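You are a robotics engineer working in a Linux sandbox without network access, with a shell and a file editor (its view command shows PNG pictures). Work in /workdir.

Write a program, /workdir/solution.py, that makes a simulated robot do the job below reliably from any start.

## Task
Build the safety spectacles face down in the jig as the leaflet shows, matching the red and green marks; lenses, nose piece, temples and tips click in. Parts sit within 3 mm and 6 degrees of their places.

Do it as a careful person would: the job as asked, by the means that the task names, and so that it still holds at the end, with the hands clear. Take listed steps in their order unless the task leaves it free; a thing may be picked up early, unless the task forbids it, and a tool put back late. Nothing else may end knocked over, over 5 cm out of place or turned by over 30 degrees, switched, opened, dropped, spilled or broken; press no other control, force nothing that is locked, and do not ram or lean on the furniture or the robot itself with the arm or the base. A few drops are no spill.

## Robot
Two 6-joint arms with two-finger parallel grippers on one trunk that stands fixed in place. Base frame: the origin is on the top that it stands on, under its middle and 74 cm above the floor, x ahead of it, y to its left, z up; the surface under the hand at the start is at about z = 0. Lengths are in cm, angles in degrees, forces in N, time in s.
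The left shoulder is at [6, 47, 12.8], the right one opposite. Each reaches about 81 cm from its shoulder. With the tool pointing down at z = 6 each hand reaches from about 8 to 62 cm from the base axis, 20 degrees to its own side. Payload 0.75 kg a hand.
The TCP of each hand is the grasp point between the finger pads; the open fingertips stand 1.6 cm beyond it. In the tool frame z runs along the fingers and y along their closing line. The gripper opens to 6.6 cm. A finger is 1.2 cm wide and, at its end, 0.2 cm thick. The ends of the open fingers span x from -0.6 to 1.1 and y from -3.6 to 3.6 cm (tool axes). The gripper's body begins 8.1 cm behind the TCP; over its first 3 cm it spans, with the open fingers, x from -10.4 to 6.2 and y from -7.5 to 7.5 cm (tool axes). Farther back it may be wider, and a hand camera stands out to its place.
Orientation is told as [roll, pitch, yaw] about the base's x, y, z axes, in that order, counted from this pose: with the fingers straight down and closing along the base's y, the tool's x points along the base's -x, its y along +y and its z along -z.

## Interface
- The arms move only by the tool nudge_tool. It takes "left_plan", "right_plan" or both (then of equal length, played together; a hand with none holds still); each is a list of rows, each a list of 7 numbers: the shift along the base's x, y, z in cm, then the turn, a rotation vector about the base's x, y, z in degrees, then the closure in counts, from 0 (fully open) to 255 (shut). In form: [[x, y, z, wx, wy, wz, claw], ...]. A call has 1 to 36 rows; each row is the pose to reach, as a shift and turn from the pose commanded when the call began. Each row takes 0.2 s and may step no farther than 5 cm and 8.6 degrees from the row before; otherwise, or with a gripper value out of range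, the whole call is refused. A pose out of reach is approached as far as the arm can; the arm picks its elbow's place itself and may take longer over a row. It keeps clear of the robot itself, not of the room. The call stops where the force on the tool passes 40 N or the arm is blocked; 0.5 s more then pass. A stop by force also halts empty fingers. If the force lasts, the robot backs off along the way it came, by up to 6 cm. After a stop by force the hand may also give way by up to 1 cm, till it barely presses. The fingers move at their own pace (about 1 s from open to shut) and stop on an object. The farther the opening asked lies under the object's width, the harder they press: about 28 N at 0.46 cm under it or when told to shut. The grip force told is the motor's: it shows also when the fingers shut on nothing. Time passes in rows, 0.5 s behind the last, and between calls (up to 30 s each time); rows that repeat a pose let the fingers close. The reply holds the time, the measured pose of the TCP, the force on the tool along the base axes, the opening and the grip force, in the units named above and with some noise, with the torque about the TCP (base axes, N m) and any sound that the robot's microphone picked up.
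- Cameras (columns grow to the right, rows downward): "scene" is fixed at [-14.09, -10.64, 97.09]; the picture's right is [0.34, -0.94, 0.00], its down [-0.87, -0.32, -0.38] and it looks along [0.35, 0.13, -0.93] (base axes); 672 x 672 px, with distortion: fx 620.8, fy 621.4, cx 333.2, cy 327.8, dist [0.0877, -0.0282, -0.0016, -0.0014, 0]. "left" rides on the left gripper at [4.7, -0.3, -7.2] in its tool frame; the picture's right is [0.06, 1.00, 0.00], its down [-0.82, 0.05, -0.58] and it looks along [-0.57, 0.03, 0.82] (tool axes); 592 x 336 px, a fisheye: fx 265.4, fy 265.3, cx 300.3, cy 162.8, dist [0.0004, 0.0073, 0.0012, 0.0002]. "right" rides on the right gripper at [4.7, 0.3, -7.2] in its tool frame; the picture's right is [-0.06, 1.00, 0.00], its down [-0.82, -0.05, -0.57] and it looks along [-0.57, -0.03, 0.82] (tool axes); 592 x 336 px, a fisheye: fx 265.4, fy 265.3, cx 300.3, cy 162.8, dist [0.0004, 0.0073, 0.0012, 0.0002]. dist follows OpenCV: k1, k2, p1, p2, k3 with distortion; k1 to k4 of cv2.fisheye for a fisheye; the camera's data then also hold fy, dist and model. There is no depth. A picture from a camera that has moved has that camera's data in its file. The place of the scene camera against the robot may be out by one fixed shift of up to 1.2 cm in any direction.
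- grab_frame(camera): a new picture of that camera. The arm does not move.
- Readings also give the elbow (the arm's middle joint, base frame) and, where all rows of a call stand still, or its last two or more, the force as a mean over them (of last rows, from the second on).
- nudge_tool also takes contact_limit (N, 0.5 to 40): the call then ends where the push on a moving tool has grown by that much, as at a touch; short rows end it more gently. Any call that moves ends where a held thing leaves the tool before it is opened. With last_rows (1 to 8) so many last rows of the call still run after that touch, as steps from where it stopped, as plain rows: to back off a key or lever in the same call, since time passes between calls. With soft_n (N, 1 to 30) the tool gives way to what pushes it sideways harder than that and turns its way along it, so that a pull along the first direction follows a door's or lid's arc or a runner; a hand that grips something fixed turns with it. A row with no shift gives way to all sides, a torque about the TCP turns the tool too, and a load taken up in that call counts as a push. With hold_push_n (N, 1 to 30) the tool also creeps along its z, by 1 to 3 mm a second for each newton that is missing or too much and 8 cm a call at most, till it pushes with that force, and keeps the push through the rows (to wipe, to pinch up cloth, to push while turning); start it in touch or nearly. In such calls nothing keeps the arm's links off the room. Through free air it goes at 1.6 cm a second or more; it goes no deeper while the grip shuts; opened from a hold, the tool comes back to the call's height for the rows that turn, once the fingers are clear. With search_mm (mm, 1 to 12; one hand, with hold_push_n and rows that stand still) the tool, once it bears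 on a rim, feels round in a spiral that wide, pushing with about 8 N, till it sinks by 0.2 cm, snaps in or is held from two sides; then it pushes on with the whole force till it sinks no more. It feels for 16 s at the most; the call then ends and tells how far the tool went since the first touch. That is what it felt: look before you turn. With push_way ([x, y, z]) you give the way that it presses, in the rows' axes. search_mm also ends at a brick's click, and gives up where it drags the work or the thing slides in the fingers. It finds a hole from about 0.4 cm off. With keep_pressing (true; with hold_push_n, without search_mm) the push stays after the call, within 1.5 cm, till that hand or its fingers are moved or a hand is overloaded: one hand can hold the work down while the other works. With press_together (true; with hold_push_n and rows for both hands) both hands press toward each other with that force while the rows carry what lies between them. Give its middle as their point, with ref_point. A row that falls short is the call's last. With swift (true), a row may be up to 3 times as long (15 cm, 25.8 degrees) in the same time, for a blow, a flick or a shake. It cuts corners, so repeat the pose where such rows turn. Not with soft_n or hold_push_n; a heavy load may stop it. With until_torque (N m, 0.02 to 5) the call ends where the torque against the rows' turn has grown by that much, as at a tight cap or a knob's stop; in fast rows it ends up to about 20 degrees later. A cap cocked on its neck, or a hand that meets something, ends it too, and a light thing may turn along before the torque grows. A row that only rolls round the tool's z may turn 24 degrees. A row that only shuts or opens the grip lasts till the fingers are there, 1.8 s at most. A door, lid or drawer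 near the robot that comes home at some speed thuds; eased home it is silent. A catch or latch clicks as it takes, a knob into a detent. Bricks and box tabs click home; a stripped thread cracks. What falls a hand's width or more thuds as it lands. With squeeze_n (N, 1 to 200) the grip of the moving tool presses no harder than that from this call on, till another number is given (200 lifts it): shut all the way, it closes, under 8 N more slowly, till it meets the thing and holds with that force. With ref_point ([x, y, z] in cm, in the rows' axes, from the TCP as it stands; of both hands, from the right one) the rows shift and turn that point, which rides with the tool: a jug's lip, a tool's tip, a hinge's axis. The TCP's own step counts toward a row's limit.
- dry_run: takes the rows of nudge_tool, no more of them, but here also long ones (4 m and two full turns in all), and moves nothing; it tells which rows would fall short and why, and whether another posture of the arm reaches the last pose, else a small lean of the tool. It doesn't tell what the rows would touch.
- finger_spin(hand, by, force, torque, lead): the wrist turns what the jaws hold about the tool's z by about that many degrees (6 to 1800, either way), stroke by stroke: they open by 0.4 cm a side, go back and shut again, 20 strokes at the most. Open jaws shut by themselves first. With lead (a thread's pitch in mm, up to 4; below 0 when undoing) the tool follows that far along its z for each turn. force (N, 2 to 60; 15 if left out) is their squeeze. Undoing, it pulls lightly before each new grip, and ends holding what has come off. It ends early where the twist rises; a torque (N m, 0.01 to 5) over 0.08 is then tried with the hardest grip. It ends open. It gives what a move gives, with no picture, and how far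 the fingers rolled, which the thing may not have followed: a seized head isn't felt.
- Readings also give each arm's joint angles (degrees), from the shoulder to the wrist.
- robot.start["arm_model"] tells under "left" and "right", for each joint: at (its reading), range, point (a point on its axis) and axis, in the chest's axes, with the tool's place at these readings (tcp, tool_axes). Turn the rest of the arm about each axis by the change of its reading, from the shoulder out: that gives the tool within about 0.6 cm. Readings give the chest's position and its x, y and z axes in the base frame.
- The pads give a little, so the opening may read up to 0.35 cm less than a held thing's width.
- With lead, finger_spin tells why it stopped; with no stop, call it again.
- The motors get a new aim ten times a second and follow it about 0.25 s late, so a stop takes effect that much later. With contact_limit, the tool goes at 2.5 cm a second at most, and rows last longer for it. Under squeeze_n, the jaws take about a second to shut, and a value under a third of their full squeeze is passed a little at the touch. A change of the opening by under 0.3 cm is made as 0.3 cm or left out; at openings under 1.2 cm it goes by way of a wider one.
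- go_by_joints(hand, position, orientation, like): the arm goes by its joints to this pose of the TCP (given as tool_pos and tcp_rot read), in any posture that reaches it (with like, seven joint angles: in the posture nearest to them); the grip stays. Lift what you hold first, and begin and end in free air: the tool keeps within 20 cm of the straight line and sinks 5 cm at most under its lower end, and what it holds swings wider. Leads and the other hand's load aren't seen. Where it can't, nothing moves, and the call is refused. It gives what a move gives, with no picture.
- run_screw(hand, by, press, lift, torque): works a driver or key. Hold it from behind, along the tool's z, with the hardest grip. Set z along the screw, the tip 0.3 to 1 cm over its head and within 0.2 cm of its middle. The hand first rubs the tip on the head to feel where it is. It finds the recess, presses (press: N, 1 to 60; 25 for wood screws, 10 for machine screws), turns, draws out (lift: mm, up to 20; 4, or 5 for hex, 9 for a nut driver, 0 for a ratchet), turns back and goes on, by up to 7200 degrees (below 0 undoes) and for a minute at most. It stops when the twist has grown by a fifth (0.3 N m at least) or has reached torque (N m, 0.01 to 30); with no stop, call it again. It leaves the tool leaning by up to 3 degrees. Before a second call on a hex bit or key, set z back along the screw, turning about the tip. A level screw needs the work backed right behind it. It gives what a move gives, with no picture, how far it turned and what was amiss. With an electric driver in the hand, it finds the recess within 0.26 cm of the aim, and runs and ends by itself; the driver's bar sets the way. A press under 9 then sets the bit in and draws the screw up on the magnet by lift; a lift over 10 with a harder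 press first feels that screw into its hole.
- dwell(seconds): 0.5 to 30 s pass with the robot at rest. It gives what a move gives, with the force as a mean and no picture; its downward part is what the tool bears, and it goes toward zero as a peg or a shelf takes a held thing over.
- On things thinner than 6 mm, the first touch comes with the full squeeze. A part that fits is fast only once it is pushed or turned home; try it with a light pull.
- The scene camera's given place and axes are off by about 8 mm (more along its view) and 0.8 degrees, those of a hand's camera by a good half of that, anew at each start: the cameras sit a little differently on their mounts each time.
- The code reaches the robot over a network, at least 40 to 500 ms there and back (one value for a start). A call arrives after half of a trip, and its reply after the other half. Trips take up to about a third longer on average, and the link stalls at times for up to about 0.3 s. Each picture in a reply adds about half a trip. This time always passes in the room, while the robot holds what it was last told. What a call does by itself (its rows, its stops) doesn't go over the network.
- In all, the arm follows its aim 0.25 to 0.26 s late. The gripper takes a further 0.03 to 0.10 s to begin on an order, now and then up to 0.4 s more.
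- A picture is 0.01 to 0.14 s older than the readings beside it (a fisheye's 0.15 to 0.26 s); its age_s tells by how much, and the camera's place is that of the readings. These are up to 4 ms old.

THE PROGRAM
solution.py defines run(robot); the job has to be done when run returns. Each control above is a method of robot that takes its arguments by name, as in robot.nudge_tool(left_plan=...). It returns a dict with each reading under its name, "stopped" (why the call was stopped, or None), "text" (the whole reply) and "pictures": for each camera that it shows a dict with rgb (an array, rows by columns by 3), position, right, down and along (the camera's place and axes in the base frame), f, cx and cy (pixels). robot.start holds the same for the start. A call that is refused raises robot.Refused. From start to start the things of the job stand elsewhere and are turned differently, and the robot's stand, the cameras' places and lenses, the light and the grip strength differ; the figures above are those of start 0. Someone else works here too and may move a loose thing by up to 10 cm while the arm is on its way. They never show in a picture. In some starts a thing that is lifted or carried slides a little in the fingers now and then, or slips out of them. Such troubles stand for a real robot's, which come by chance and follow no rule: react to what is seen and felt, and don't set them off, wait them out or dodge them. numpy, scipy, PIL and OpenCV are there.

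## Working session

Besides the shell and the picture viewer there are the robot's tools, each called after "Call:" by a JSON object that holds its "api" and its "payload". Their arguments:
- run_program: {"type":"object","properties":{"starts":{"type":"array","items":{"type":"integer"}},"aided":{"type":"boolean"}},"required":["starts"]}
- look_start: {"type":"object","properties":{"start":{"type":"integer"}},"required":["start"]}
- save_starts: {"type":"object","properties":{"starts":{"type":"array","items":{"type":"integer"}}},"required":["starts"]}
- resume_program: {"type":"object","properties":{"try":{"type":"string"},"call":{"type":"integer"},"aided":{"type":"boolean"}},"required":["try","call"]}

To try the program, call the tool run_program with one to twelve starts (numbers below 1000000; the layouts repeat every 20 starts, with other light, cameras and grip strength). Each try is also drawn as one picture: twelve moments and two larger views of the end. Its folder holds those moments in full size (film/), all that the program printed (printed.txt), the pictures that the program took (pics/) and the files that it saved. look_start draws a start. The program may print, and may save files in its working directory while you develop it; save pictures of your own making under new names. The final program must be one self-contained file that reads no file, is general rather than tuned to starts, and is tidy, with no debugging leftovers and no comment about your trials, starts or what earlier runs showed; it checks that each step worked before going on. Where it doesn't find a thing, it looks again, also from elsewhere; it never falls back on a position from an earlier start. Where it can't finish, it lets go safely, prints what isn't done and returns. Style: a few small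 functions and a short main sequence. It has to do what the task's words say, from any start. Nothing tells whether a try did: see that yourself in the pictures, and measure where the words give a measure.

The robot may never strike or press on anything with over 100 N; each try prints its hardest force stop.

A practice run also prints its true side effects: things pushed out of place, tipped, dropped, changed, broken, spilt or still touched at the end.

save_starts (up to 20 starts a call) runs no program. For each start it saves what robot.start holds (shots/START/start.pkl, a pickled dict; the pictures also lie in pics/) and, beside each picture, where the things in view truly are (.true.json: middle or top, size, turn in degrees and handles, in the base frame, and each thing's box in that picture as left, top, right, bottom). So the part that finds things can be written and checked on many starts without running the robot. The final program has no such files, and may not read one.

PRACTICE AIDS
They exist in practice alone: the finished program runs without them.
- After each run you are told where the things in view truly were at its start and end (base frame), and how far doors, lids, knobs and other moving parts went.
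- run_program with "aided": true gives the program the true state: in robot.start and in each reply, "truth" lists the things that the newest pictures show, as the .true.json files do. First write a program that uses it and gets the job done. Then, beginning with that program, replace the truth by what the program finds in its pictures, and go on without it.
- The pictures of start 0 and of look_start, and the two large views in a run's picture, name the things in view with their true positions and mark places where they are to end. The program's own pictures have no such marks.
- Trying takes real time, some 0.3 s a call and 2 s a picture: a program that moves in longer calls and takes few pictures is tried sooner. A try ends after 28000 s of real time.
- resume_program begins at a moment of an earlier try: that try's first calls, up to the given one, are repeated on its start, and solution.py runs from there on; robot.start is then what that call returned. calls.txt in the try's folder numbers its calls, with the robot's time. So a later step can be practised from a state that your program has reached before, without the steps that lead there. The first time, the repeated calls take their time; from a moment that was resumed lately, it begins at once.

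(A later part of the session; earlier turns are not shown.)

```bash
cd /workdir; ls; ls src dev; wc src/*.py; cat src/1_math.py src/2_shapes.py
```

```text
dev
pics
runs
shots
solution.py
src
start0
dev:
E.pkl
E2.pkl
ba.py
base.py
c1.py
c2.py
c3.py
c4.py
cam.py
dbg.py
e1.py
e2.py
e3.py
e4.py
e5.py
e6.py
e7.py
emb.py
f0.py
f1.py
f2.py
f3.py
f4.py
g.pkl
g0.py
g1.py
g2.pkl
g2.py
g3.pkl
g4.pkl
geo.py
kin.py
m0.py
m1.py
m2.py
m3.py
m4.py
m5.py
m6.py
m7.py
mk.sh
o1.py
o2.py
o3.py
o4.py
off.py
old
ov.py
p1.py
p2.py
p3.py
p4.py
p5.py
plot.py
r2.py
reach.py
rect.py
s1.py
sheet.py
src_v1
src_v2
state.py
sum.sh
t1.py
t2.py
t3.py
tr.py
vis.py
x0.py
x1.py
x2.py
z1.py
z2.py
z3.py
z4.py
z5.py
z6.py
z7.py

src:
1_math.py
2_shapes.py
3_view.py
4_world.py
5_find.py
6_arm.py
7_cell.py
8_skills.py
   79   295  2224 src/1_math.py
  218  1466 11253 src/2_shapes.py
  100   775  6152 src/3_view.py
  167   943  8195 src/4_world.py
   99   737  6078 src/5_find.py
  257  1691 13150 src/6_arm.py
  202  1447 11351 src/7_cell.py
  317  1604 12952 src/8_skills.py
 1439  8958 71355 total
"""Builds the safety spectacles in the jig.

Solid models of the bench, the parts and the fingers are laid on the edges in the hand cameras' pictures.
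One Kalman filter holds their poses together with the arms' joint offsets and the cameras' mounts, and the
hands are steered by it. Lengths are in cm; poses are 4x4 matrices in the base frame unless said otherwise.
"""
from collections import namedtuple
from itertools import product

import cv2
import numpy as np
from scipy.linalg import expm
from scipy.ndimage import binary_dilation, binary_opening
from scipy.spatial import ConvexHull
from scipy.spatial.distance import cdist
from scipy.spatial.transform import Rotation


class Trouble(Exception):
    """A step did not work."""


def expect(holds, otherwise):
    if not holds:
        raise Trouble(otherwise)


# ---------------------------------------------------------------- poses

def pose(place=(0, 0, 0), turn=(0, 0, 0)):
    """A pose from a place and roll, pitch and yaw in degrees."""
    T = np.eye(4)
    T[:3, :3] = Rotation.from_euler('xyz', turn, degrees=True).as_matrix()
    T[:3, 3] = place
    return T


def pose_from_axes(place, axes):
    T = pose(place)
    T[:3, :3] = Rotation.from_matrix(np.transpose(axes)).as_matrix()
    return T


inv = np.linalg.inv
DOWN = pose(turn=(0, 180, 0))  # the tool's axes with the fingers straight down


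def raised(T, height):
    return pose((0, 0, height)) @ T


def apply(T, points):
    return np.asarray(points, float) @ T[:3, :3].T + T[:3, 3]


def screw(twist):
    """The motion along a twist (shift, turn in radians)."""
    x, y, z, a, b, c = twist
    return expm(np.array([[0, -c, b, x], [c, 0, -a, y], [-b, a, 0, z], [0, 0, 0, 0]]))


def adjoint(T):
    R = T[:3, :3]
    return np.block([[R, np.cross(T[:3, 3], R.T).T], [np.zeros((3, 3)), R]])


def gap(goal, T):
    """The shift and the rotation vector in degrees that take T to the goal."""
    return np.r_[goal[:3, 3] - T[:3, 3], Rotation.from_matrix(goal[:3, :3] @ T[:3, :3].T).as_rotvec(degrees=True)]


def lean(direction):
    """Degrees from straight up."""
    return np.degrees(np.arctan2(norm(direction[:2]), direction[2]))


def norm(v):
    return np.linalg.norm(v, axis=-1)


# ---------------------------------------------------------------- solid models

COLOURS = {  # what faces up, what faces sideways
    'table': ((75, 150, 128), (75, 150, 128)), 'white': ((222, 220, 215), (130, 130, 120)),
    'metal': ((215, 215, 228), (120, 125, 130)), 'pin': ((150, 150, 150), (130, 130, 128)),
    'red': ((215, 70, 70),) * 2, 'green': ((70, 165, 90),) * 2, 'blue': ((60, 85, 165), (45, 70, 150)),
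    'amber': ((205, 135, 10),) * 2, 'orange': ((200, 95, 20), (185, 85, 15)), 'grey': ((95, 98, 102),) * 2,
    'clear': ((160, 168, 168),) * 2, 'hole': ((35, 38, 50),) * 2, 'post': ((100, 100, 100),) * 2,
    'finger': ((25, 25, 25),) * 2, 'print': ((222, 220, 215), (130, 130, 120))}
MATERIALS = list(COLOURS)
SIDES = {'red': 1, 'green': -1}


def features(rgb):
    """Brightness and two hues, all little touched by exposure."""
    g = np.log(np.asarray(rgb, np.float32) + 25)
    return np.stack([g @ np.float32([.3, .55, .15]), g[..., 0] - g[..., 1], g[..., 2] - g[..., 1]], -1)


LOOKS = features([c for pair in COLOURS.values() for c in pair])


class Shape:
    """Convex solids, each (material, corners, spacing of the samples on its edges; 0 if it only hides things)."""

    def __init__(self, solids, berth=0):
        self.berth = berth  # how much wider the hands take it to be
        hulls = [ConvexHull(corners) for _, corners, _ in solids]
        faces = [h.equations[np.unique(h.equations.round(5), axis=0, return_index=True)[1]] for h in hulls]
        self.planes = np.tile([0., 0, 0, -1], (len(solids), max(map(len, faces)), 1))
        for planes, own in zip(self.planes, faces):
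            planes[:len(own)] = own
        self.materials = np.array([MATERIALS.index(s[0]) for s in solids])
        self.centres = np.array([(h.min_bound + h.max_bound) / 2 for h in hulls])
        self.radii = np.array([norm(h.points - c).max() for h, c in zip(hulls, self.centres)])
        wire = np.array([row[:3] for hull, radius in zip(hulls, self.radii) for row in self.samples(hull, .3 + radius / 15)])
        self.wire = np.vstack([wire[np.unique((wire / .3).round(), axis=0, return_index=True)[1]]] + [h.points for h in hulls])
        rows = np.reshape([[*row, material] for hull, solid, material in zip(hulls, solids, self.materials)
                           if solid[2] for row in self.samples(hull, solid[2])], (-1, 13))
        self.points, self.spans, self.normals = rows[:, :3], rows[:, 3:6], rows[:, 6:12].reshape(-1, 2, 3)
        self.edge_materials = rows[:, 12].astype(int)

    @staticmethod
    def samples(hull, spacing):
        """Points along the edges, each with its piece of edge and the normals of the faces that meet there."""
        normals = hull.equations[:, :3]
        for i, triangle in enumerate(hull.simplices):
            for k, j in enumerate(hull.neighbors[i]):
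                if j > i and normals[i] @ normals[j] < .9999:
                    a, b = hull.points[np.delete(triangle, k)]
                    n = max(1, round(norm(b - a) / spacing))
                    for m in range(n):
                        yield [*(a + (b - a) * (m + .5) / n), *((b - a) / n), *normals[i], *normals[j]]

    def fill(self, random):
        """Points spread through the shape, and their materials."""
        points = random.uniform(self.wire.min(0), self.wire.max(0), (12000, 3))
        materials = np.full(len(points), -1)
        for planes, material in zip(self.planes, self.materials):
            materials[(points @ planes[:, :3].T + planes[:, 3]).max(1) < 0] = material
        return points[materials >= 0][:1200], materials[materials >= 0][:1200]

    def cast(self, eye, rays, up):
        """For rays in the shape's frame: the distance to the first hit and the index of its looks."""
        centres = self.centres - eye
        along = rays @ centres.T
        ray, solid = np.nonzero(((centres ** 2).sum(1) - along ** 2 < self.radii ** 2) & (along > -self.radii))
        normals = self.planes[solid, :, :3]
        slope = np.einsum('pfk,pk->pf', normals, rays[ray]) + 1e-15
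        t = -(self.planes[..., :3] @ eye + self.planes[..., 3])[solid] / slope
        entries = np.where(slope < 0, t, -np.inf)
        face, entry = entries.argmax(1), entries.max(1)
        hit = np.nonzero((entry > 0) & (entry < np.where(slope > 0, t, np.inf).min(1)))[0]
        hit = hit[np.argsort(-entry[hit])]
        depth, label = np.full(len(rays), np.inf), np.zeros(len(rays), int)
        depth[ray[hit]] = entry[hit]
        label[ray[hit]] = 2 * self.materials[solid[hit]] + (normals[hit, face[hit]] @ up < .6)
        return depth, label


class Bulk:
    """Shapes at their poses, taken together to tell how near other things come."""

    def __init__(self, solids):
        most = max(shape.planes.shape[1] for shape, _ in solids)
        self.planes = np.vstack([np.pad(shape.planes, ((0, 0), (0, most - shape.planes.shape[1]), (0, 0)), 'edge') @ inv(T)
                                 - (0, 0, 0, shape.berth) for shape, T in solids])
        self.centres = np.vstack([apply(T, shape.centres) for shape, T in solids])
        self.radii = np.concatenate([shape.radii + shape.berth for shape, _ in solids])
        self.wire = np.vstack([apply(T, shape.wire) for shape, T in solids])

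    def distance(self, points, far):
        point, solid = np.nonzero(cdist(points, self.centres) < self.radii + far)
        return np.einsum('pfk,pk->pf', self.planes[solid], np.c_[points, np.ones(len(points))][point]).max(1).min(initial=far)

    def room(self, other, T, far=1.):
        """The gap to the other bulk at pose T, up to `far`."""
        return min(self.distance(apply(T, other.wire), far), other.distance(apply(inv(T), self.wire), far))


def box(xs, ys, zs, at=(0, 0)):
    return np.array([(x + at[0], y + at[1], z) for x in xs for y in ys for z in zs], float)


def slab(half_x, half_y, zs, at=(0, 0)):
    return box((-half_x, half_x), (-half_y, half_y), zs, at)


def prism(outline, zs):
    return np.array([(x, y, z) for x, y in outline for z in zs])


def plate(profile, half_y):
    return np.array([(x, y, z) for x, z in profile for y in (-half_y, half_y)])


def outline(radii, at=(0, 0), side=1):
    angles = np.linspace(0, 2 * np.pi, len(radii), endpoint=False)
    return np.c_[radii * np.cos(angles), side * np.sin(angles) * radii] + at


def disc(radius, zs, at):
    return prism(outline(np.full(14, radius), at), zs)


LENS_RADII = np.array([1.95, 2.06, 2.33, 2.62, 2.63, 2.54, 2.62, 2.59, 2.3, 2.02,
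                       1.94, 2., 2.05, 2.05, 2.07, 2.2, 2.56, 2.57, 2.32, 2.06])
RIM_PROFILE = [(-.14, 0), (-.16, .15), (.11, .57), (.35, .555), (.475, .47), (.465, .11), (.32, 0)]
RIM_Y, SOCKET_X, SOCKET_Y, BRIDGE_X = 3.7, 1., 7.21, .95


def bench_shape():
    """The table with the jig and the two trays beside it, about the middle of the jig's foot."""
    solids = [('table', slab(70, 90, (-9, -.02)), 0), ('metal', slab(4.96, 11, (-.01, .79)), .7),
              ('white', slab(3.77, 9.43, (.79, 3.01)), .5),
              ('white', slab(8.99, 9.5, (-.01, 1.4), (1, 25.02)), .7), ('white', slab(8, 10, (-.01, 1.43), (0, -25.02)), .7),
              ('hole', slab(.3, .3, (1.3, 1.432), (-3, -30.02)), .15)]
    for colour, side in SIDES.items():
        solids += [(colour, disc(.56, (2.9, 3.02), (-2.59, 8.52 * side)), .3),
                   ('post', disc(1., (1.4, 2.6), (6, 25.02 + 5 * side)), 0)]
        for x, y in ((2.69, 5), (-2.67, 5), (1.02, 8.17)):
            pin = np.vstack([disc(.295, (3, 3.49), (x, y * side)), disc(.2, (3.62,), (x, y * side))])
            solids.append(('pin', pin, .2))
    return Shape(solids)


def leaflet_shape():
    """About the middle of its front edge."""
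    return Shape([('print', plate([(0, 0), (0, .6), (15.2, 26.5), (15.9, 26.2), (1, 0)], 21), 1)], 1.5)


def stand_shape():
    """The robot's mast and the feet of its arms."""
    solids = [disc(5.5, (0, 3), (0, 0)), disc(3.5, (0, 60), (0, 0))]
    for y in (-47, 47):
        solids += [disc(11.5, (0, 2), (6, y)), disc(7, (0, 16), (6, y))]
    return Shape([('finger', solid, 0) for solid in solids])


def frame_shape():
    solids = [('blue', slab(.63, .9, (0, .59), (BRIDGE_X, 0)), .15), ('hole', slab(.3, .3, (.3, .592), (BRIDGE_X, 0)), .1)]
    for colour, side in SIDES.items():
        socket = (SOCKET_X, SOCKET_Y * side)
        solids += [('blue', slab(.78, .595, (0, 1.095), socket), .15), ('hole', slab(.37, .2, (.5, 1.097), socket), .1),
                   (colour, disc(.19, (1.09, 1.105), (1.58, SOCKET_Y * side)), .1),
                   ('blue', slab(.68, .2, (0, .5), (SOCKET_X, 6.5 * side)), 0)]
        rim = np.array([prism(outline(LENS_RADII + out, (0, RIM_Y * side), side), (z,)) for out, z in RIM_PROFILE])
        solids += [('blue', np.vstack([rim[:, k - 1], rim[:, k]]), .3) for k in range(len(LENS_RADII))]
    return Shape(solids)


def lens_shape(colour):
    side = SIDES[colour]
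    return Shape([('amber', prism(outline(LENS_RADII, side=side), (.05, .44)), .3),
                  (colour, disc(.4, (.3, .445), (.2, .66 * side)), .2)])


def nose_shape():
    """About the middle of the block's underside, with the peg below it."""
    prong = plate([(0, -.05), (0, .9), (-1.09, 1.33), (-1.92, .81), (-1.85, -.07)], .18)
    prong = apply(pose((-.54, .57, 0), (0, 0, -19)), prong)
    return Shape([('grey', slab(.57, .76, (0, .9)), .1), ('grey', slab(.26, .26, (-.52, 0)), .1),
                  ('grey', prong, .1), ('grey', prong * [1, -1, 1], .1)])


def temple_shape(colour):
    return Shape([('pin', slab(.3, .15, (0, .8)), .1), ('blue', slab(.425, .195, (.8, 4.43)), .2),
                  (colour, slab(.45, .2, (4.43, 5.63)), .15),
                  ('blue', np.vstack([slab(.43, .195, (5.63,)), slab(.265, .15, (9.6,))]), .2),
                  ('blue', slab(.25, .14, (9.6, 11.2)), .15),
                  ('finger', slab(.27, .16, (11.08, 11.22)), 0)])  # its end may shine or not


def shield_shape():
    wing = [(-.63, 0), (-.63, 3.62), (-1.58, 3.51), (-2.8, 2.6), (-3.39, 1.19), (-3.39, 0)]
    return Shape([('clear', slab(.63, .39, (0, 2.16)), .15), ('clear', plate(wing, .12), .15)])


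def tip_shape():
    neck = [(-.5, 1.68), (.5, 1.68), (.41, 2.6), (-.6, 2.55)]
    bend = [(-.6, 2.55), (.41, 2.6), (-1.57, 5.13), (-2.11, 5.14), (-2.39, 4.78), (-2.35, 4.43)]
    return Shape([('orange', slab(.5, .305, (0, 1.68)), .15), *(('orange', plate(p, .305), .15) for p in (neck, bend))])


def finger_shape(side):
    """In the tool frame, with the gripper shut."""
    end, waist = box((-.18, .83), (-.01, .11), (1.7,)), box((-1.7, 1.68), (.42, 1.92), (-2.5,))
    waist[:, 0] += (waist[:, 0] > 0) * (waist[:, 1] < 1) * .4
    root = box((-3, 3.2), (.5, 3.2), (-4.6, -6.5))
    return Shape([('finger', np.vstack([end, waist]) * [1, side, 1], .25), ('finger', np.vstack([waist, root]) * [1, side, 1], 0)])


def gripper_shape():
    """What lies behind the fingers: camera, rail, a second camera's bracket and the wrist."""
    return Shape([('finger', solid, 0) for solid in (
        box((3, 6.2), (-1.7, 1.7), (-9.5, -5.9)), box((-3.5, 3.5), (-7.5, 7.5), (-11.1, -8.1)),
        box((-3.3, 3.3), (-3.3, 3.3), (-8.1, -6.5)), box((-12, 0), (-3, 3), (-16, -8.1)), slab(4.2, 4.2, (-24, -11)))])
```

```bash
cd /workdir; cat src/3_view.py src/4_world.py src/5_find.py
```

```text
# ---------------------------------------------------------------- pictures

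class View:
    """One picture with its lens model; T is the camera's pose as the robot tells it."""

    def __init__(self, picture):
        self.f = np.array([picture['f'], picture.get('fy', picture['f'])], float)
        self.centre = np.array([picture['cx'], picture['cy']], float)
        self.dist = np.array(picture.get('dist', np.zeros(5)), float)
        self.fisheye = picture.get('model') == 'fisheye'
        self.T = pose_from_axes(picture['position'], [picture['right'], picture['down'], picture['along']])
        self.rgb = cv2.GaussianBlur(np.asarray(picture['rgb'], np.float32), (0, 0), .6)
        self.size = np.array(self.rgb.shape[1::-1])

    def stretch(self, r):
        """How far out in the picture a ray lies, against how far out it would without distortion."""
        k = self.dist
        return np.polyval([*k[3::-1], 1] if self.fisheye else [k[4], k[1], k[0], 1], np.minimum(r, 1.5) ** 2)

    def project(self, points):
        """The pixels of points in the camera's frame."""
        r, z = norm(points[..., :2]) + 1e-12, points[..., 2]
        out = np.arctan2(r, z) if self.fisheye else r / np.maximum(z, 1e-3)
        return points[..., :2] * (out * self.stretch(out) / r)[..., None] * self.f + self.centre

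    def rays(self, pixels):
        flat = (pixels - self.centre) / self.f
        seen = out = norm(flat) + 1e-12
        for _ in range(6):
            out = seen / self.stretch(out)
        angle = out if self.fisheye else np.arctan(out)
        return np.c_[flat * (np.sin(angle) / seen)[:, None], np.cos(angle)]

    def shows(self, pixels):
        inside = ((pixels > 4) & (pixels < self.size - 5)).all(-1)
        return inside & (norm(pixels - self.centre) < 285) if self.fisheye else inside

    def cast(self, scene, eye, pixels):
        """Depth and looks of what the scene, a list of (shape, pose), shows at these pixels."""
        rays = self.rays(pixels) @ eye[:3, :3].T
        depth, label = np.full(len(rays), np.inf), np.zeros(len(rays), int)
        for shape, T in scene:
            own_depth, own_label = shape.cast(apply(inv(T), eye[:3, 3]), rays @ T[:3, :3], T[2, :3])
            label = np.where(own_depth < depth, own_label, label)
            depth = np.minimum(depth, own_depth)
        return depth, label

    def edges(self, shape, T, scene, eye):
        """The samples on the shape's edges that should show: point, normal in the picture, change of looks, weight."""
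        facing = np.einsum('nsk,nk->ns', shape.normals, apply(inv(T), eye[:3, 3]) - shape.points) > 0
        up = shape.normals @ T[2, :3] > .6
        i = np.nonzero((facing[:, 0] != facing[:, 1]) | (facing.all(1) & (up[:, 0] != up[:, 1])))[0]
        to_camera = inv(eye) @ T
        i = i[self.shows(self.project(apply(to_camera, shape.points[i])))]
        points, spans = apply(to_camera, shape.points[i]), shape.spans[i] @ to_camera[:3, :3].T
        pixels = self.project(points)
        along = self.project(points + spans / 2) - self.project(points - spans / 2)
        length = norm(along) + 1e-12
        across = along[:, ::-1] * [-1, 1] / length[:, None]
        probes = np.vstack([pixels + s * across for s in (-.05, .05, -1.6, 1.6)])
        depth, label = (a.reshape(4, -1) for a in self.cast(scene, eye, probes))
        change = LOOKS[label[1]] - LOOKS[label[0]]
        own = label // 2 == shape.edge_materials[i]
        good = own[:2].any(0) & (depth[:2].min(0) > norm(points) - .12) & (norm(change) > .24)
        good &= (norm(LOOKS[label[:2]] - LOOKS[label[2:]]) < .2).all(0)
        good &= (own | (label // 2 != MATERIALS.index('finger')) | (depth > norm(points) + .6)).all(0)
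        good &= (shape.edge_materials[i] != MATERIALS.index('clear')) | (depth.max(0) < 70)  # the room's looks are unknown
        good &= ~((shape.points[i, 2] == -.01) & (shape.spans[i, 2] == 0))  # a foot's edge lies in its own shadow
        return shape.points[i][good], across[good], change[good], np.minimum(length[good] / 5, 1)

    def locate(self, pixels, across, change, reach):
        """How far along each normal the picture shows that change of looks, and how clearly (0 to 1)."""
        offsets = np.arange(-2 * round(reach) - 2, 2 * round(reach) + 3) / 2
        profile = 0
        for aside in (-.8, 0, .8):
            at = (pixels + aside * across[:, ::-1] * [1, -1])[:, None] + offsets[:, None] * across[:, None]
            profile = profile + cv2.remap(self.rgb, at.astype(np.float32), None, cv2.INTER_LINEAR,
                                          borderMode=cv2.BORDER_REPLICATE) / 3
        looks, offsets, n = features(profile), offsets[1:-1], np.arange(len(pixels))
        match = np.einsum('nsk,nk->ns', looks[:, 2:] - looks[:, :-2], change) / (change ** 2).sum(1)[:, None]
        peak = (match[:, 1:-1] >= match[:, :-2]) & (match[:, 1:-1] > match[:, 2:])
        score = peak * np.minimum(match[:, 1:-1], .3) * np.exp(-.5 * (offsets[1:-1] / (reach + .5)) ** 2)
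        k = score.argmax(1) + 1
        clear = (score.max(1) > 0) * (match[n, k] > .07) * np.minimum(match[n, k] / .2, 1)
        slope = profile[:, 2:] - profile[:, :-2]
        steepness = np.einsum('nsk,nk->ns', slope, slope[n, k])
        near = np.clip(k[:, None] + np.arange(-2, 3), 1, len(offsets) - 2)
        k = near[n, steepness[n[:, None], near].argmax(1)]
        before, middle, after = (steepness[n, k + d] for d in (-1, 0, 1))
        return offsets[k] + np.clip((before - after) / np.minimum(before - 2 * middle + after, -1e-9) / 4, -.5, .5), clear

    def contrast(self, pixels, across, change, blur):
        """For each set of pixels, how well the blurred picture shows the changes of looks there (1: fully)."""
        looks = cv2.GaussianBlur(features(self.rgb), (0, 0), blur)
        ahead, behind = (cv2.remap(looks, (pixels + s * blur * across).astype(np.float32), None, cv2.INTER_NEAREST)
                         for s in (1, -1))
        match = np.einsum('tnk,nk->tn', ahead - behind, change) / (change ** 2).sum(1) / .68
        return (match.clip(-.3, 1) * self.shows(pixels)).mean(1)


# ---------------------------------------------------------------- where things are

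class Body:
    """Something with a pose T; its error is a twist in the base frame, held at `slot` in the world's state."""

    def __init__(self, world, name, T, shape=None):
        self.name, self.T, self.shape = name, T, shape
        self.slot = slice(len(world.cov), len(world.cov) + 6)
        self.base = None  # what it rides on
        self.tracked = True  # whether pictures are searched for its edges
        self.match = None  # the share of its edges that the last picture bore out
        world.cov = np.pad(world.cov, (0, 6))
        world.bodies.append(self)

    def correct(self, twist):
        self.T = screw(twist) @ self.T

    def solids(self):
        return [(self.shape, self.T)] if self.shape else []


class World:
    def __init__(self):
        self.bodies, self.cov = [], np.zeros((0, 0))
        self.random = np.random.default_rng(0)
        self.clicked = False  # whether a click has been heard since work on the present part began

    def riders(self, body):
        """The body and all that moves with it."""
        return [body] + [r for b in self.bodies if b.base is body for r in self.riders(b)]

    def put(self, body, base, T):
        """Starts the body anew at pose T, as well known as its base."""
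        body.base, body.T = base, T
        self.cov[body.slot] = self.cov[base.slot]
        self.cov[:, body.slot] = self.cov[:, base.slot]
        return body

    def loosen(self, body, shift, turn, about=None):
        """Admits that the body may have moved by about so much (cm, degrees) in the frame `about`, or its own."""
        spread = np.r_[np.broadcast_to(shift, 3), np.radians(np.broadcast_to(turn, 3))]
        effect = np.zeros((len(self.cov), 6))
        for rider in self.riders(body):
            effect[rider.slot] = adjoint(body.T if about is None else about) * spread
        self.cov += effect @ effect.T

    def move(self, body, step, cause=None, effect=None):
        """Moves the body and its riders; `effect` tells how the error of `cause` shows in that step."""
        change = np.eye(len(self.cov))
        for rider in self.riders(body):
            rider.T = step @ rider.T
            change[rider.slot, rider.slot] = adjoint(step)
            if cause:
                change[rider.slot, cause.slot] = effect
        self.cov = change @ self.cov @ change.T

    def scene(self):
        return [solid for body in self.bodies for solid in body.solids()]

    def obstacles(self, *but):
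        apart = [rider for body in but for rider in self.riders(body)]
        return Bulk([solid for body in self.bodies if body not in apart for solid in body.solids()])

    def sight(self, view, camera, body):
        """The body's visible edge samples, with how they move in the picture with the state; None if too few."""
        parts = [(apply(T, edges[0]), *edges[1:]) for shape, T in body.solids()
                 for edges in [view.edges(shape, T, self.scene(), camera.T)]]
        if sum(len(p[0]) for p in parts) < 8:
            return None
        points, across, change, weight = map(np.concatenate, zip(*parts))
        to_camera = inv(camera.T)
        pixels = view.project(apply(to_camera, points))
        pull = np.array([((view.project(apply(to_camera, points + d)) - pixels) * across).sum(1)
                         for d in np.eye(3) * 1e-4]).T * 1e4
        slope = np.zeros((len(points), len(self.cov)))
        slope[:, body.slot] = np.c_[pull, np.cross(points, pull)]
        slope[:, camera.slot] -= slope[:, body.slot]
        return points, pixels, across, change, weight, slope

    def spread(self, slope):
        """How many pixels the less certain samples may be off."""
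        return np.percentile(np.einsum('ni,ni->n', slope @ self.cov, slope), 80) ** .5

    def posterior(self, slope, weight):
        return np.linalg.solve(np.eye(len(self.cov)) + self.cov @ (slope.T * weight) @ slope, self.cov)

    def correct(self, errors):
        for body in self.bodies:
            body.correct(errors[body.slot])

    def search(self, view, camera, body):
        """Draws poses for a body whose place in the picture is too uncertain to follow its edges, and heeds the best."""
        points, pixels, across, change, weight, slope = self.sight(view, camera, body)
        few = self.random.permutation(len(points))[:150]
        pick = np.eye(len(self.cov))[body.slot] - np.eye(len(self.cov))[camera.slot]
        prior = pick @ self.cov @ pick.T
        middle, blur = points.mean(0), np.clip(self.spread(slope) / 4, 2, 8)
        twists = self.random.multivariate_normal(np.zeros(6), prior * 1.5, 4000, check_valid='ignore')
        for _ in range(4):
            turns = Rotation.from_rotvec(twists[:, 3:]).as_matrix()
            moved = (points[few] - middle) @ turns.transpose(0, 2, 1) + (
                middle + twists[:, :3] + np.cross(twists[:, 3:], middle))[:, None]
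            score = view.contrast(view.project(apply(inv(camera.T), moved)), across[few], change[few], blur)
            best = twists[np.argsort(-score)[:25]]
            scatter = .3 * np.cov(best.T) + prior * (blur / self.spread(slope) / 2) ** 2
            twists = np.repeat(best, 40, 0) + self.random.multivariate_normal(np.zeros(6), scatter, 1000, check_valid='ignore')
            blur = max(2, blur * .65)
        weight = np.full(len(points), 2 / len(points))
        self.cov = self.posterior(slope, weight)
        self.correct(self.cov @ (slope.T * weight) @ slope[:, body.slot] @ best[0])

    def fit(self, view, camera, bodies):
        """Corrects all poses by how the edges of these bodies lie in the picture."""
        for body in bodies:
            body.match = None
        for body in bodies:
            sight = self.sight(view, camera, body)
            if sight and self.spread(sight[-1]) > 5:
                self.search(view, camera, body)
        total, reach = np.zeros(len(self.cov)), {}
        for narrowing in (1, .6, .3, 0):
            rows = []
            for body in bodies:
                if sight := self.sight(view, camera, body):
                    _, pixels, across, change, weight, slope = sight
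                    wide = max(2, narrowing * reach.setdefault(body, np.clip(2 + 2.5 * self.spread(slope), 3, 12)))
                    miss, clear = view.locate(pixels, across, change, wide)
                    body.match = np.average((abs(miss) < 1) & (clear > 0), weights=weight)
                    belief = 1 if narrowing else np.clip((body.match - .4) / .3, 0, 1)
                    rows.append((slope, miss, weight * clear * belief, np.full(len(miss), wide / 4)))
            if not rows:
                return
            slope, miss, weight, scale = map(np.concatenate, zip(*rows))
            step = np.zeros(len(total))
            for softening in (3, 1.5, 1):
                trust = weight / (1 + ((miss - slope @ step) / scale / softening) ** 2)
                cov = self.posterior(slope, trust)
                step = cov @ (slope.T * trust) @ (miss + slope @ total) - total
            self.correct(step)
            total += step
        self.cov = (cov + cov.T) / 2

    def remember(self):
        return self.cov.copy(), [dict(vars(body)) for body in self.bodies]

    def recall(self, memory):
        self.cov = memory[0].copy()
        for body, state in zip(self.bodies, memory[1]):
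            vars(body).update(state)

    def observe(self, view, camera, bodies, doubts):
        """Fits the picture. Where a body in doubt is not borne out, it tries again with that body loosened."""
        before = self.remember()
        self.fit(view, camera, bodies)
        for body, looseness in doubts:
            if body.match is not None and body.match < .72:
                first, match = self.remember(), body.match
                self.recall(before)
                self.loosen(body, *looseness)
                loosened = self.remember()
                self.fit(view, camera, bodies)
                if (body.match or 0) > max(.65, match + .15):
                    before = loosened
                else:
                    self.recall(first)



# ---------------------------------------------------------------- loose parts

RANGES = {  # of the features, once a picture is balanced on the table's mat
    'blue': ((0, -1, .22), (6, .1, 2)), 'amber': ((4.3, .05, -3), (6, 1, -.45)), 'orange': ((4.2, .2, -2), (6, 1, -.3)),
    'grey': ((0, -.26, -.25), (5.15, .12, .22)), 'clear': ((5, -.38, -.15), (5.5, .1, .15)),
    'red': ((4.3, .3, -.4), (6, 2, .4)), 'green': ((4.4, -2, -1), (6, -.2, .1))}
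ALIKE = {'blue': ['blue'], 'amber': ['amber', 'orange'], 'orange': ['amber', 'orange', 'red'],
         'grey': ['grey', 'finger', 'post', 'pin', 'hole'], 'clear': ['clear', 'metal', 'post', 'pin']}


class Patch:
    """A patch of a part's colour in a picture, as a coarse map that outlines can be tried on."""
    CELLS = 44

    def __init__(self, view, eye, place, radius, own, marked, hidden):
        self.view, self.eye, self.place = view, eye, place
        self.pixel = np.argwhere(own).mean(0)[::-1]
        self.area = own.sum() * (norm(place - eye[:3, 3]) / view.f[0]) ** 2
        self.cell = 2.5 * radius * view.f[0] / norm(place - eye[:3, 3]) / self.CELLS
        side = int(self.CELLS * self.cell) + 1
        self.own, self.marked, self.hidden = (
            cv2.resize(cv2.getRectSubPix(np.float32(m), (side, side), self.pixel), (self.CELLS,) * 2,
                       interpolation=cv2.INTER_AREA).ravel() for m in (own, marked, hidden))
        self.own, self.cell = np.minimum(2.5 * self.own, 1), side / self.CELLS

    def ray(self, offset=0):
        return self.eye[:3, :3] @ self.view.rays(self.pixel[None] + offset * self.cell)[0]

    def agreement(self, points, marks, offsets):
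        """For each set of points, laid on the patch with that offset: how well it covers just the patch (1: fully)."""
        pixels = self.view.project(apply(inv(self.eye), points))
        cells = (pixels - pixels.mean(1, keepdims=True)) / self.cell + offsets[:, None] + self.CELLS / 2
        cells = cells.astype(int).clip(0, self.CELLS - 1) @ [1, self.CELLS]
        covered = np.zeros((len(points), self.CELLS ** 2), np.float32)
        np.put_along_axis(covered, cells, 1, 1)
        cover = covered @ (self.own - (1 - self.own) * (1 - self.hidden)) / self.own.sum()
        return cover + .1 * self.marked[cells[:, marks]].sum(1) / max(1, marks.sum())


def patches(world, view, camera, part):
    """What the picture shows in the part's colours and of about its size, and no known thing accounts for."""
    pixels = np.indices(view.size)[:, ::2, ::2].T
    depth, label = (cv2.resize(np.float32(a).reshape(pixels.shape[:2]), view.size, interpolation=cv2.INTER_NEAREST)
                    for a in view.cast(world.scene(), camera.T, pixels.reshape(-1, 2)))
    taken = np.isin(label // 2, [MATERIALS.index(m) for m in ALIKE[part.kind.material] + ['print']])
    taken = binary_dilation(taken | (label % 2 == 1) & (part.kind.material in ('grey', 'clear')), iterations=2)
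    looks = features(view.rgb)
    mat = looks[(label == 0) & (depth < np.inf) & (looks[..., 1] < -.3)]
    looks += LOOKS[0] - (np.median(mat, 0) if len(mat) else LOOKS[0])
    shown = {material: cv2.inRange(looks, *limits) > 0 for material, limits in RANGES.items()}
    mask = binary_opening(shown[part.kind.material] & ~taken, np.ones((2, 2)))
    count, blobs = cv2.connectedComponents(np.uint8(binary_dilation(mask, iterations=2)))
    for own in (mask & (blobs == k) for k in range(1, count)):
        if part.kind is LENS:
            own = cv2.fillConvexPoly(np.uint8(own), cv2.convexHull(np.argwhere(own)[:, ::-1]), 1) > 0
        far = min(np.median(depth[own]), 1e3) - .7
        place = apply(camera.T, far * view.rays(np.argwhere(own).mean(0)[None, ::-1])[0])
        marks = {colour: own & shown[colour] for colour in SIDES}
        if part.kind is LENS and max(marks, key=lambda colour: marks[colour].sum()) != part.colour:
            continue
        if part.kind.areas[0] < own.sum() * (far / view.f[0]) ** 2 < part.kind.areas[1] and (abs(place - (26, 0, 0)) < (32, 56, 6)).all():
            yield Patch(view, camera.T, place, part.radius, own, shown.get(part.colour, own),
                        (depth < far - part.radius / 2) | taken)


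def crossing(eyes, rays):
    """The point of the last ray that lies nearest to the others."""
    across = np.eye(3) - rays[:, :, None] * rays[:, None]
    point = np.linalg.solve(across.sum(0), np.einsum('nij,nj->i', across, eyes))
    return eyes[-1] + rays[-1] * (rays[-1] @ (point - eyes[-1]))


def recognise(part, seen, random):
    """The pose in which the part's outline best covers the patches seen of it, and how well."""
    points, materials = part.model.fill(random)
    middle, marks = points.mean(0), np.isin(materials, [MATERIALS.index(m) for m in SIDES])
    eyes = np.array([patch.eye[:3, 3] for patch in seen])
    place = crossing(eyes, np.array([patch.ray() for patch in seen]))

    def rate(turns, offsets):
        moved = (points - middle) @ turns.as_matrix().transpose(0, 2, 1) + place
        return (np.mean([patch.agreement(moved, marks, offsets[:, i]) for i, patch in enumerate(seen)], 0)
                + .02 * turns.as_matrix()[:, 2, 2])

    turns, offsets = Rotation.random(3000, random), np.zeros((3000, len(seen), 2))
    best = np.argsort(-rate(turns, offsets))[:60]
    for spread in (1, .7, .5, .35, .25, .15):
        fresh = np.arange(len(best) * 16) % 16 > 0
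        turns, offsets = turns[np.repeat(best, 16)], offsets[np.repeat(best, 16)]
        turns = Rotation.from_rotvec(random.normal(0, .14 * spread, (len(fresh), 3)) * fresh[:, None]) * turns
        offsets = offsets + random.normal(0, spread, offsets.shape) * fresh[:, None, None]
        scores = rate(turns, offsets)
        best = scores.reshape(-1, 16).argmax(1) + np.arange(0, len(fresh), 16)
        best = best[np.argsort(-scores[best])[:int(.7 * len(best))]]
    T = pose(crossing(eyes, np.array([patch.ray(offset) for patch, offset in zip(seen, offsets[best[0]])])))
    T[:3, :3] = turns[best[0]].as_matrix()
    return T @ pose(-middle), scores[best[0]]
```

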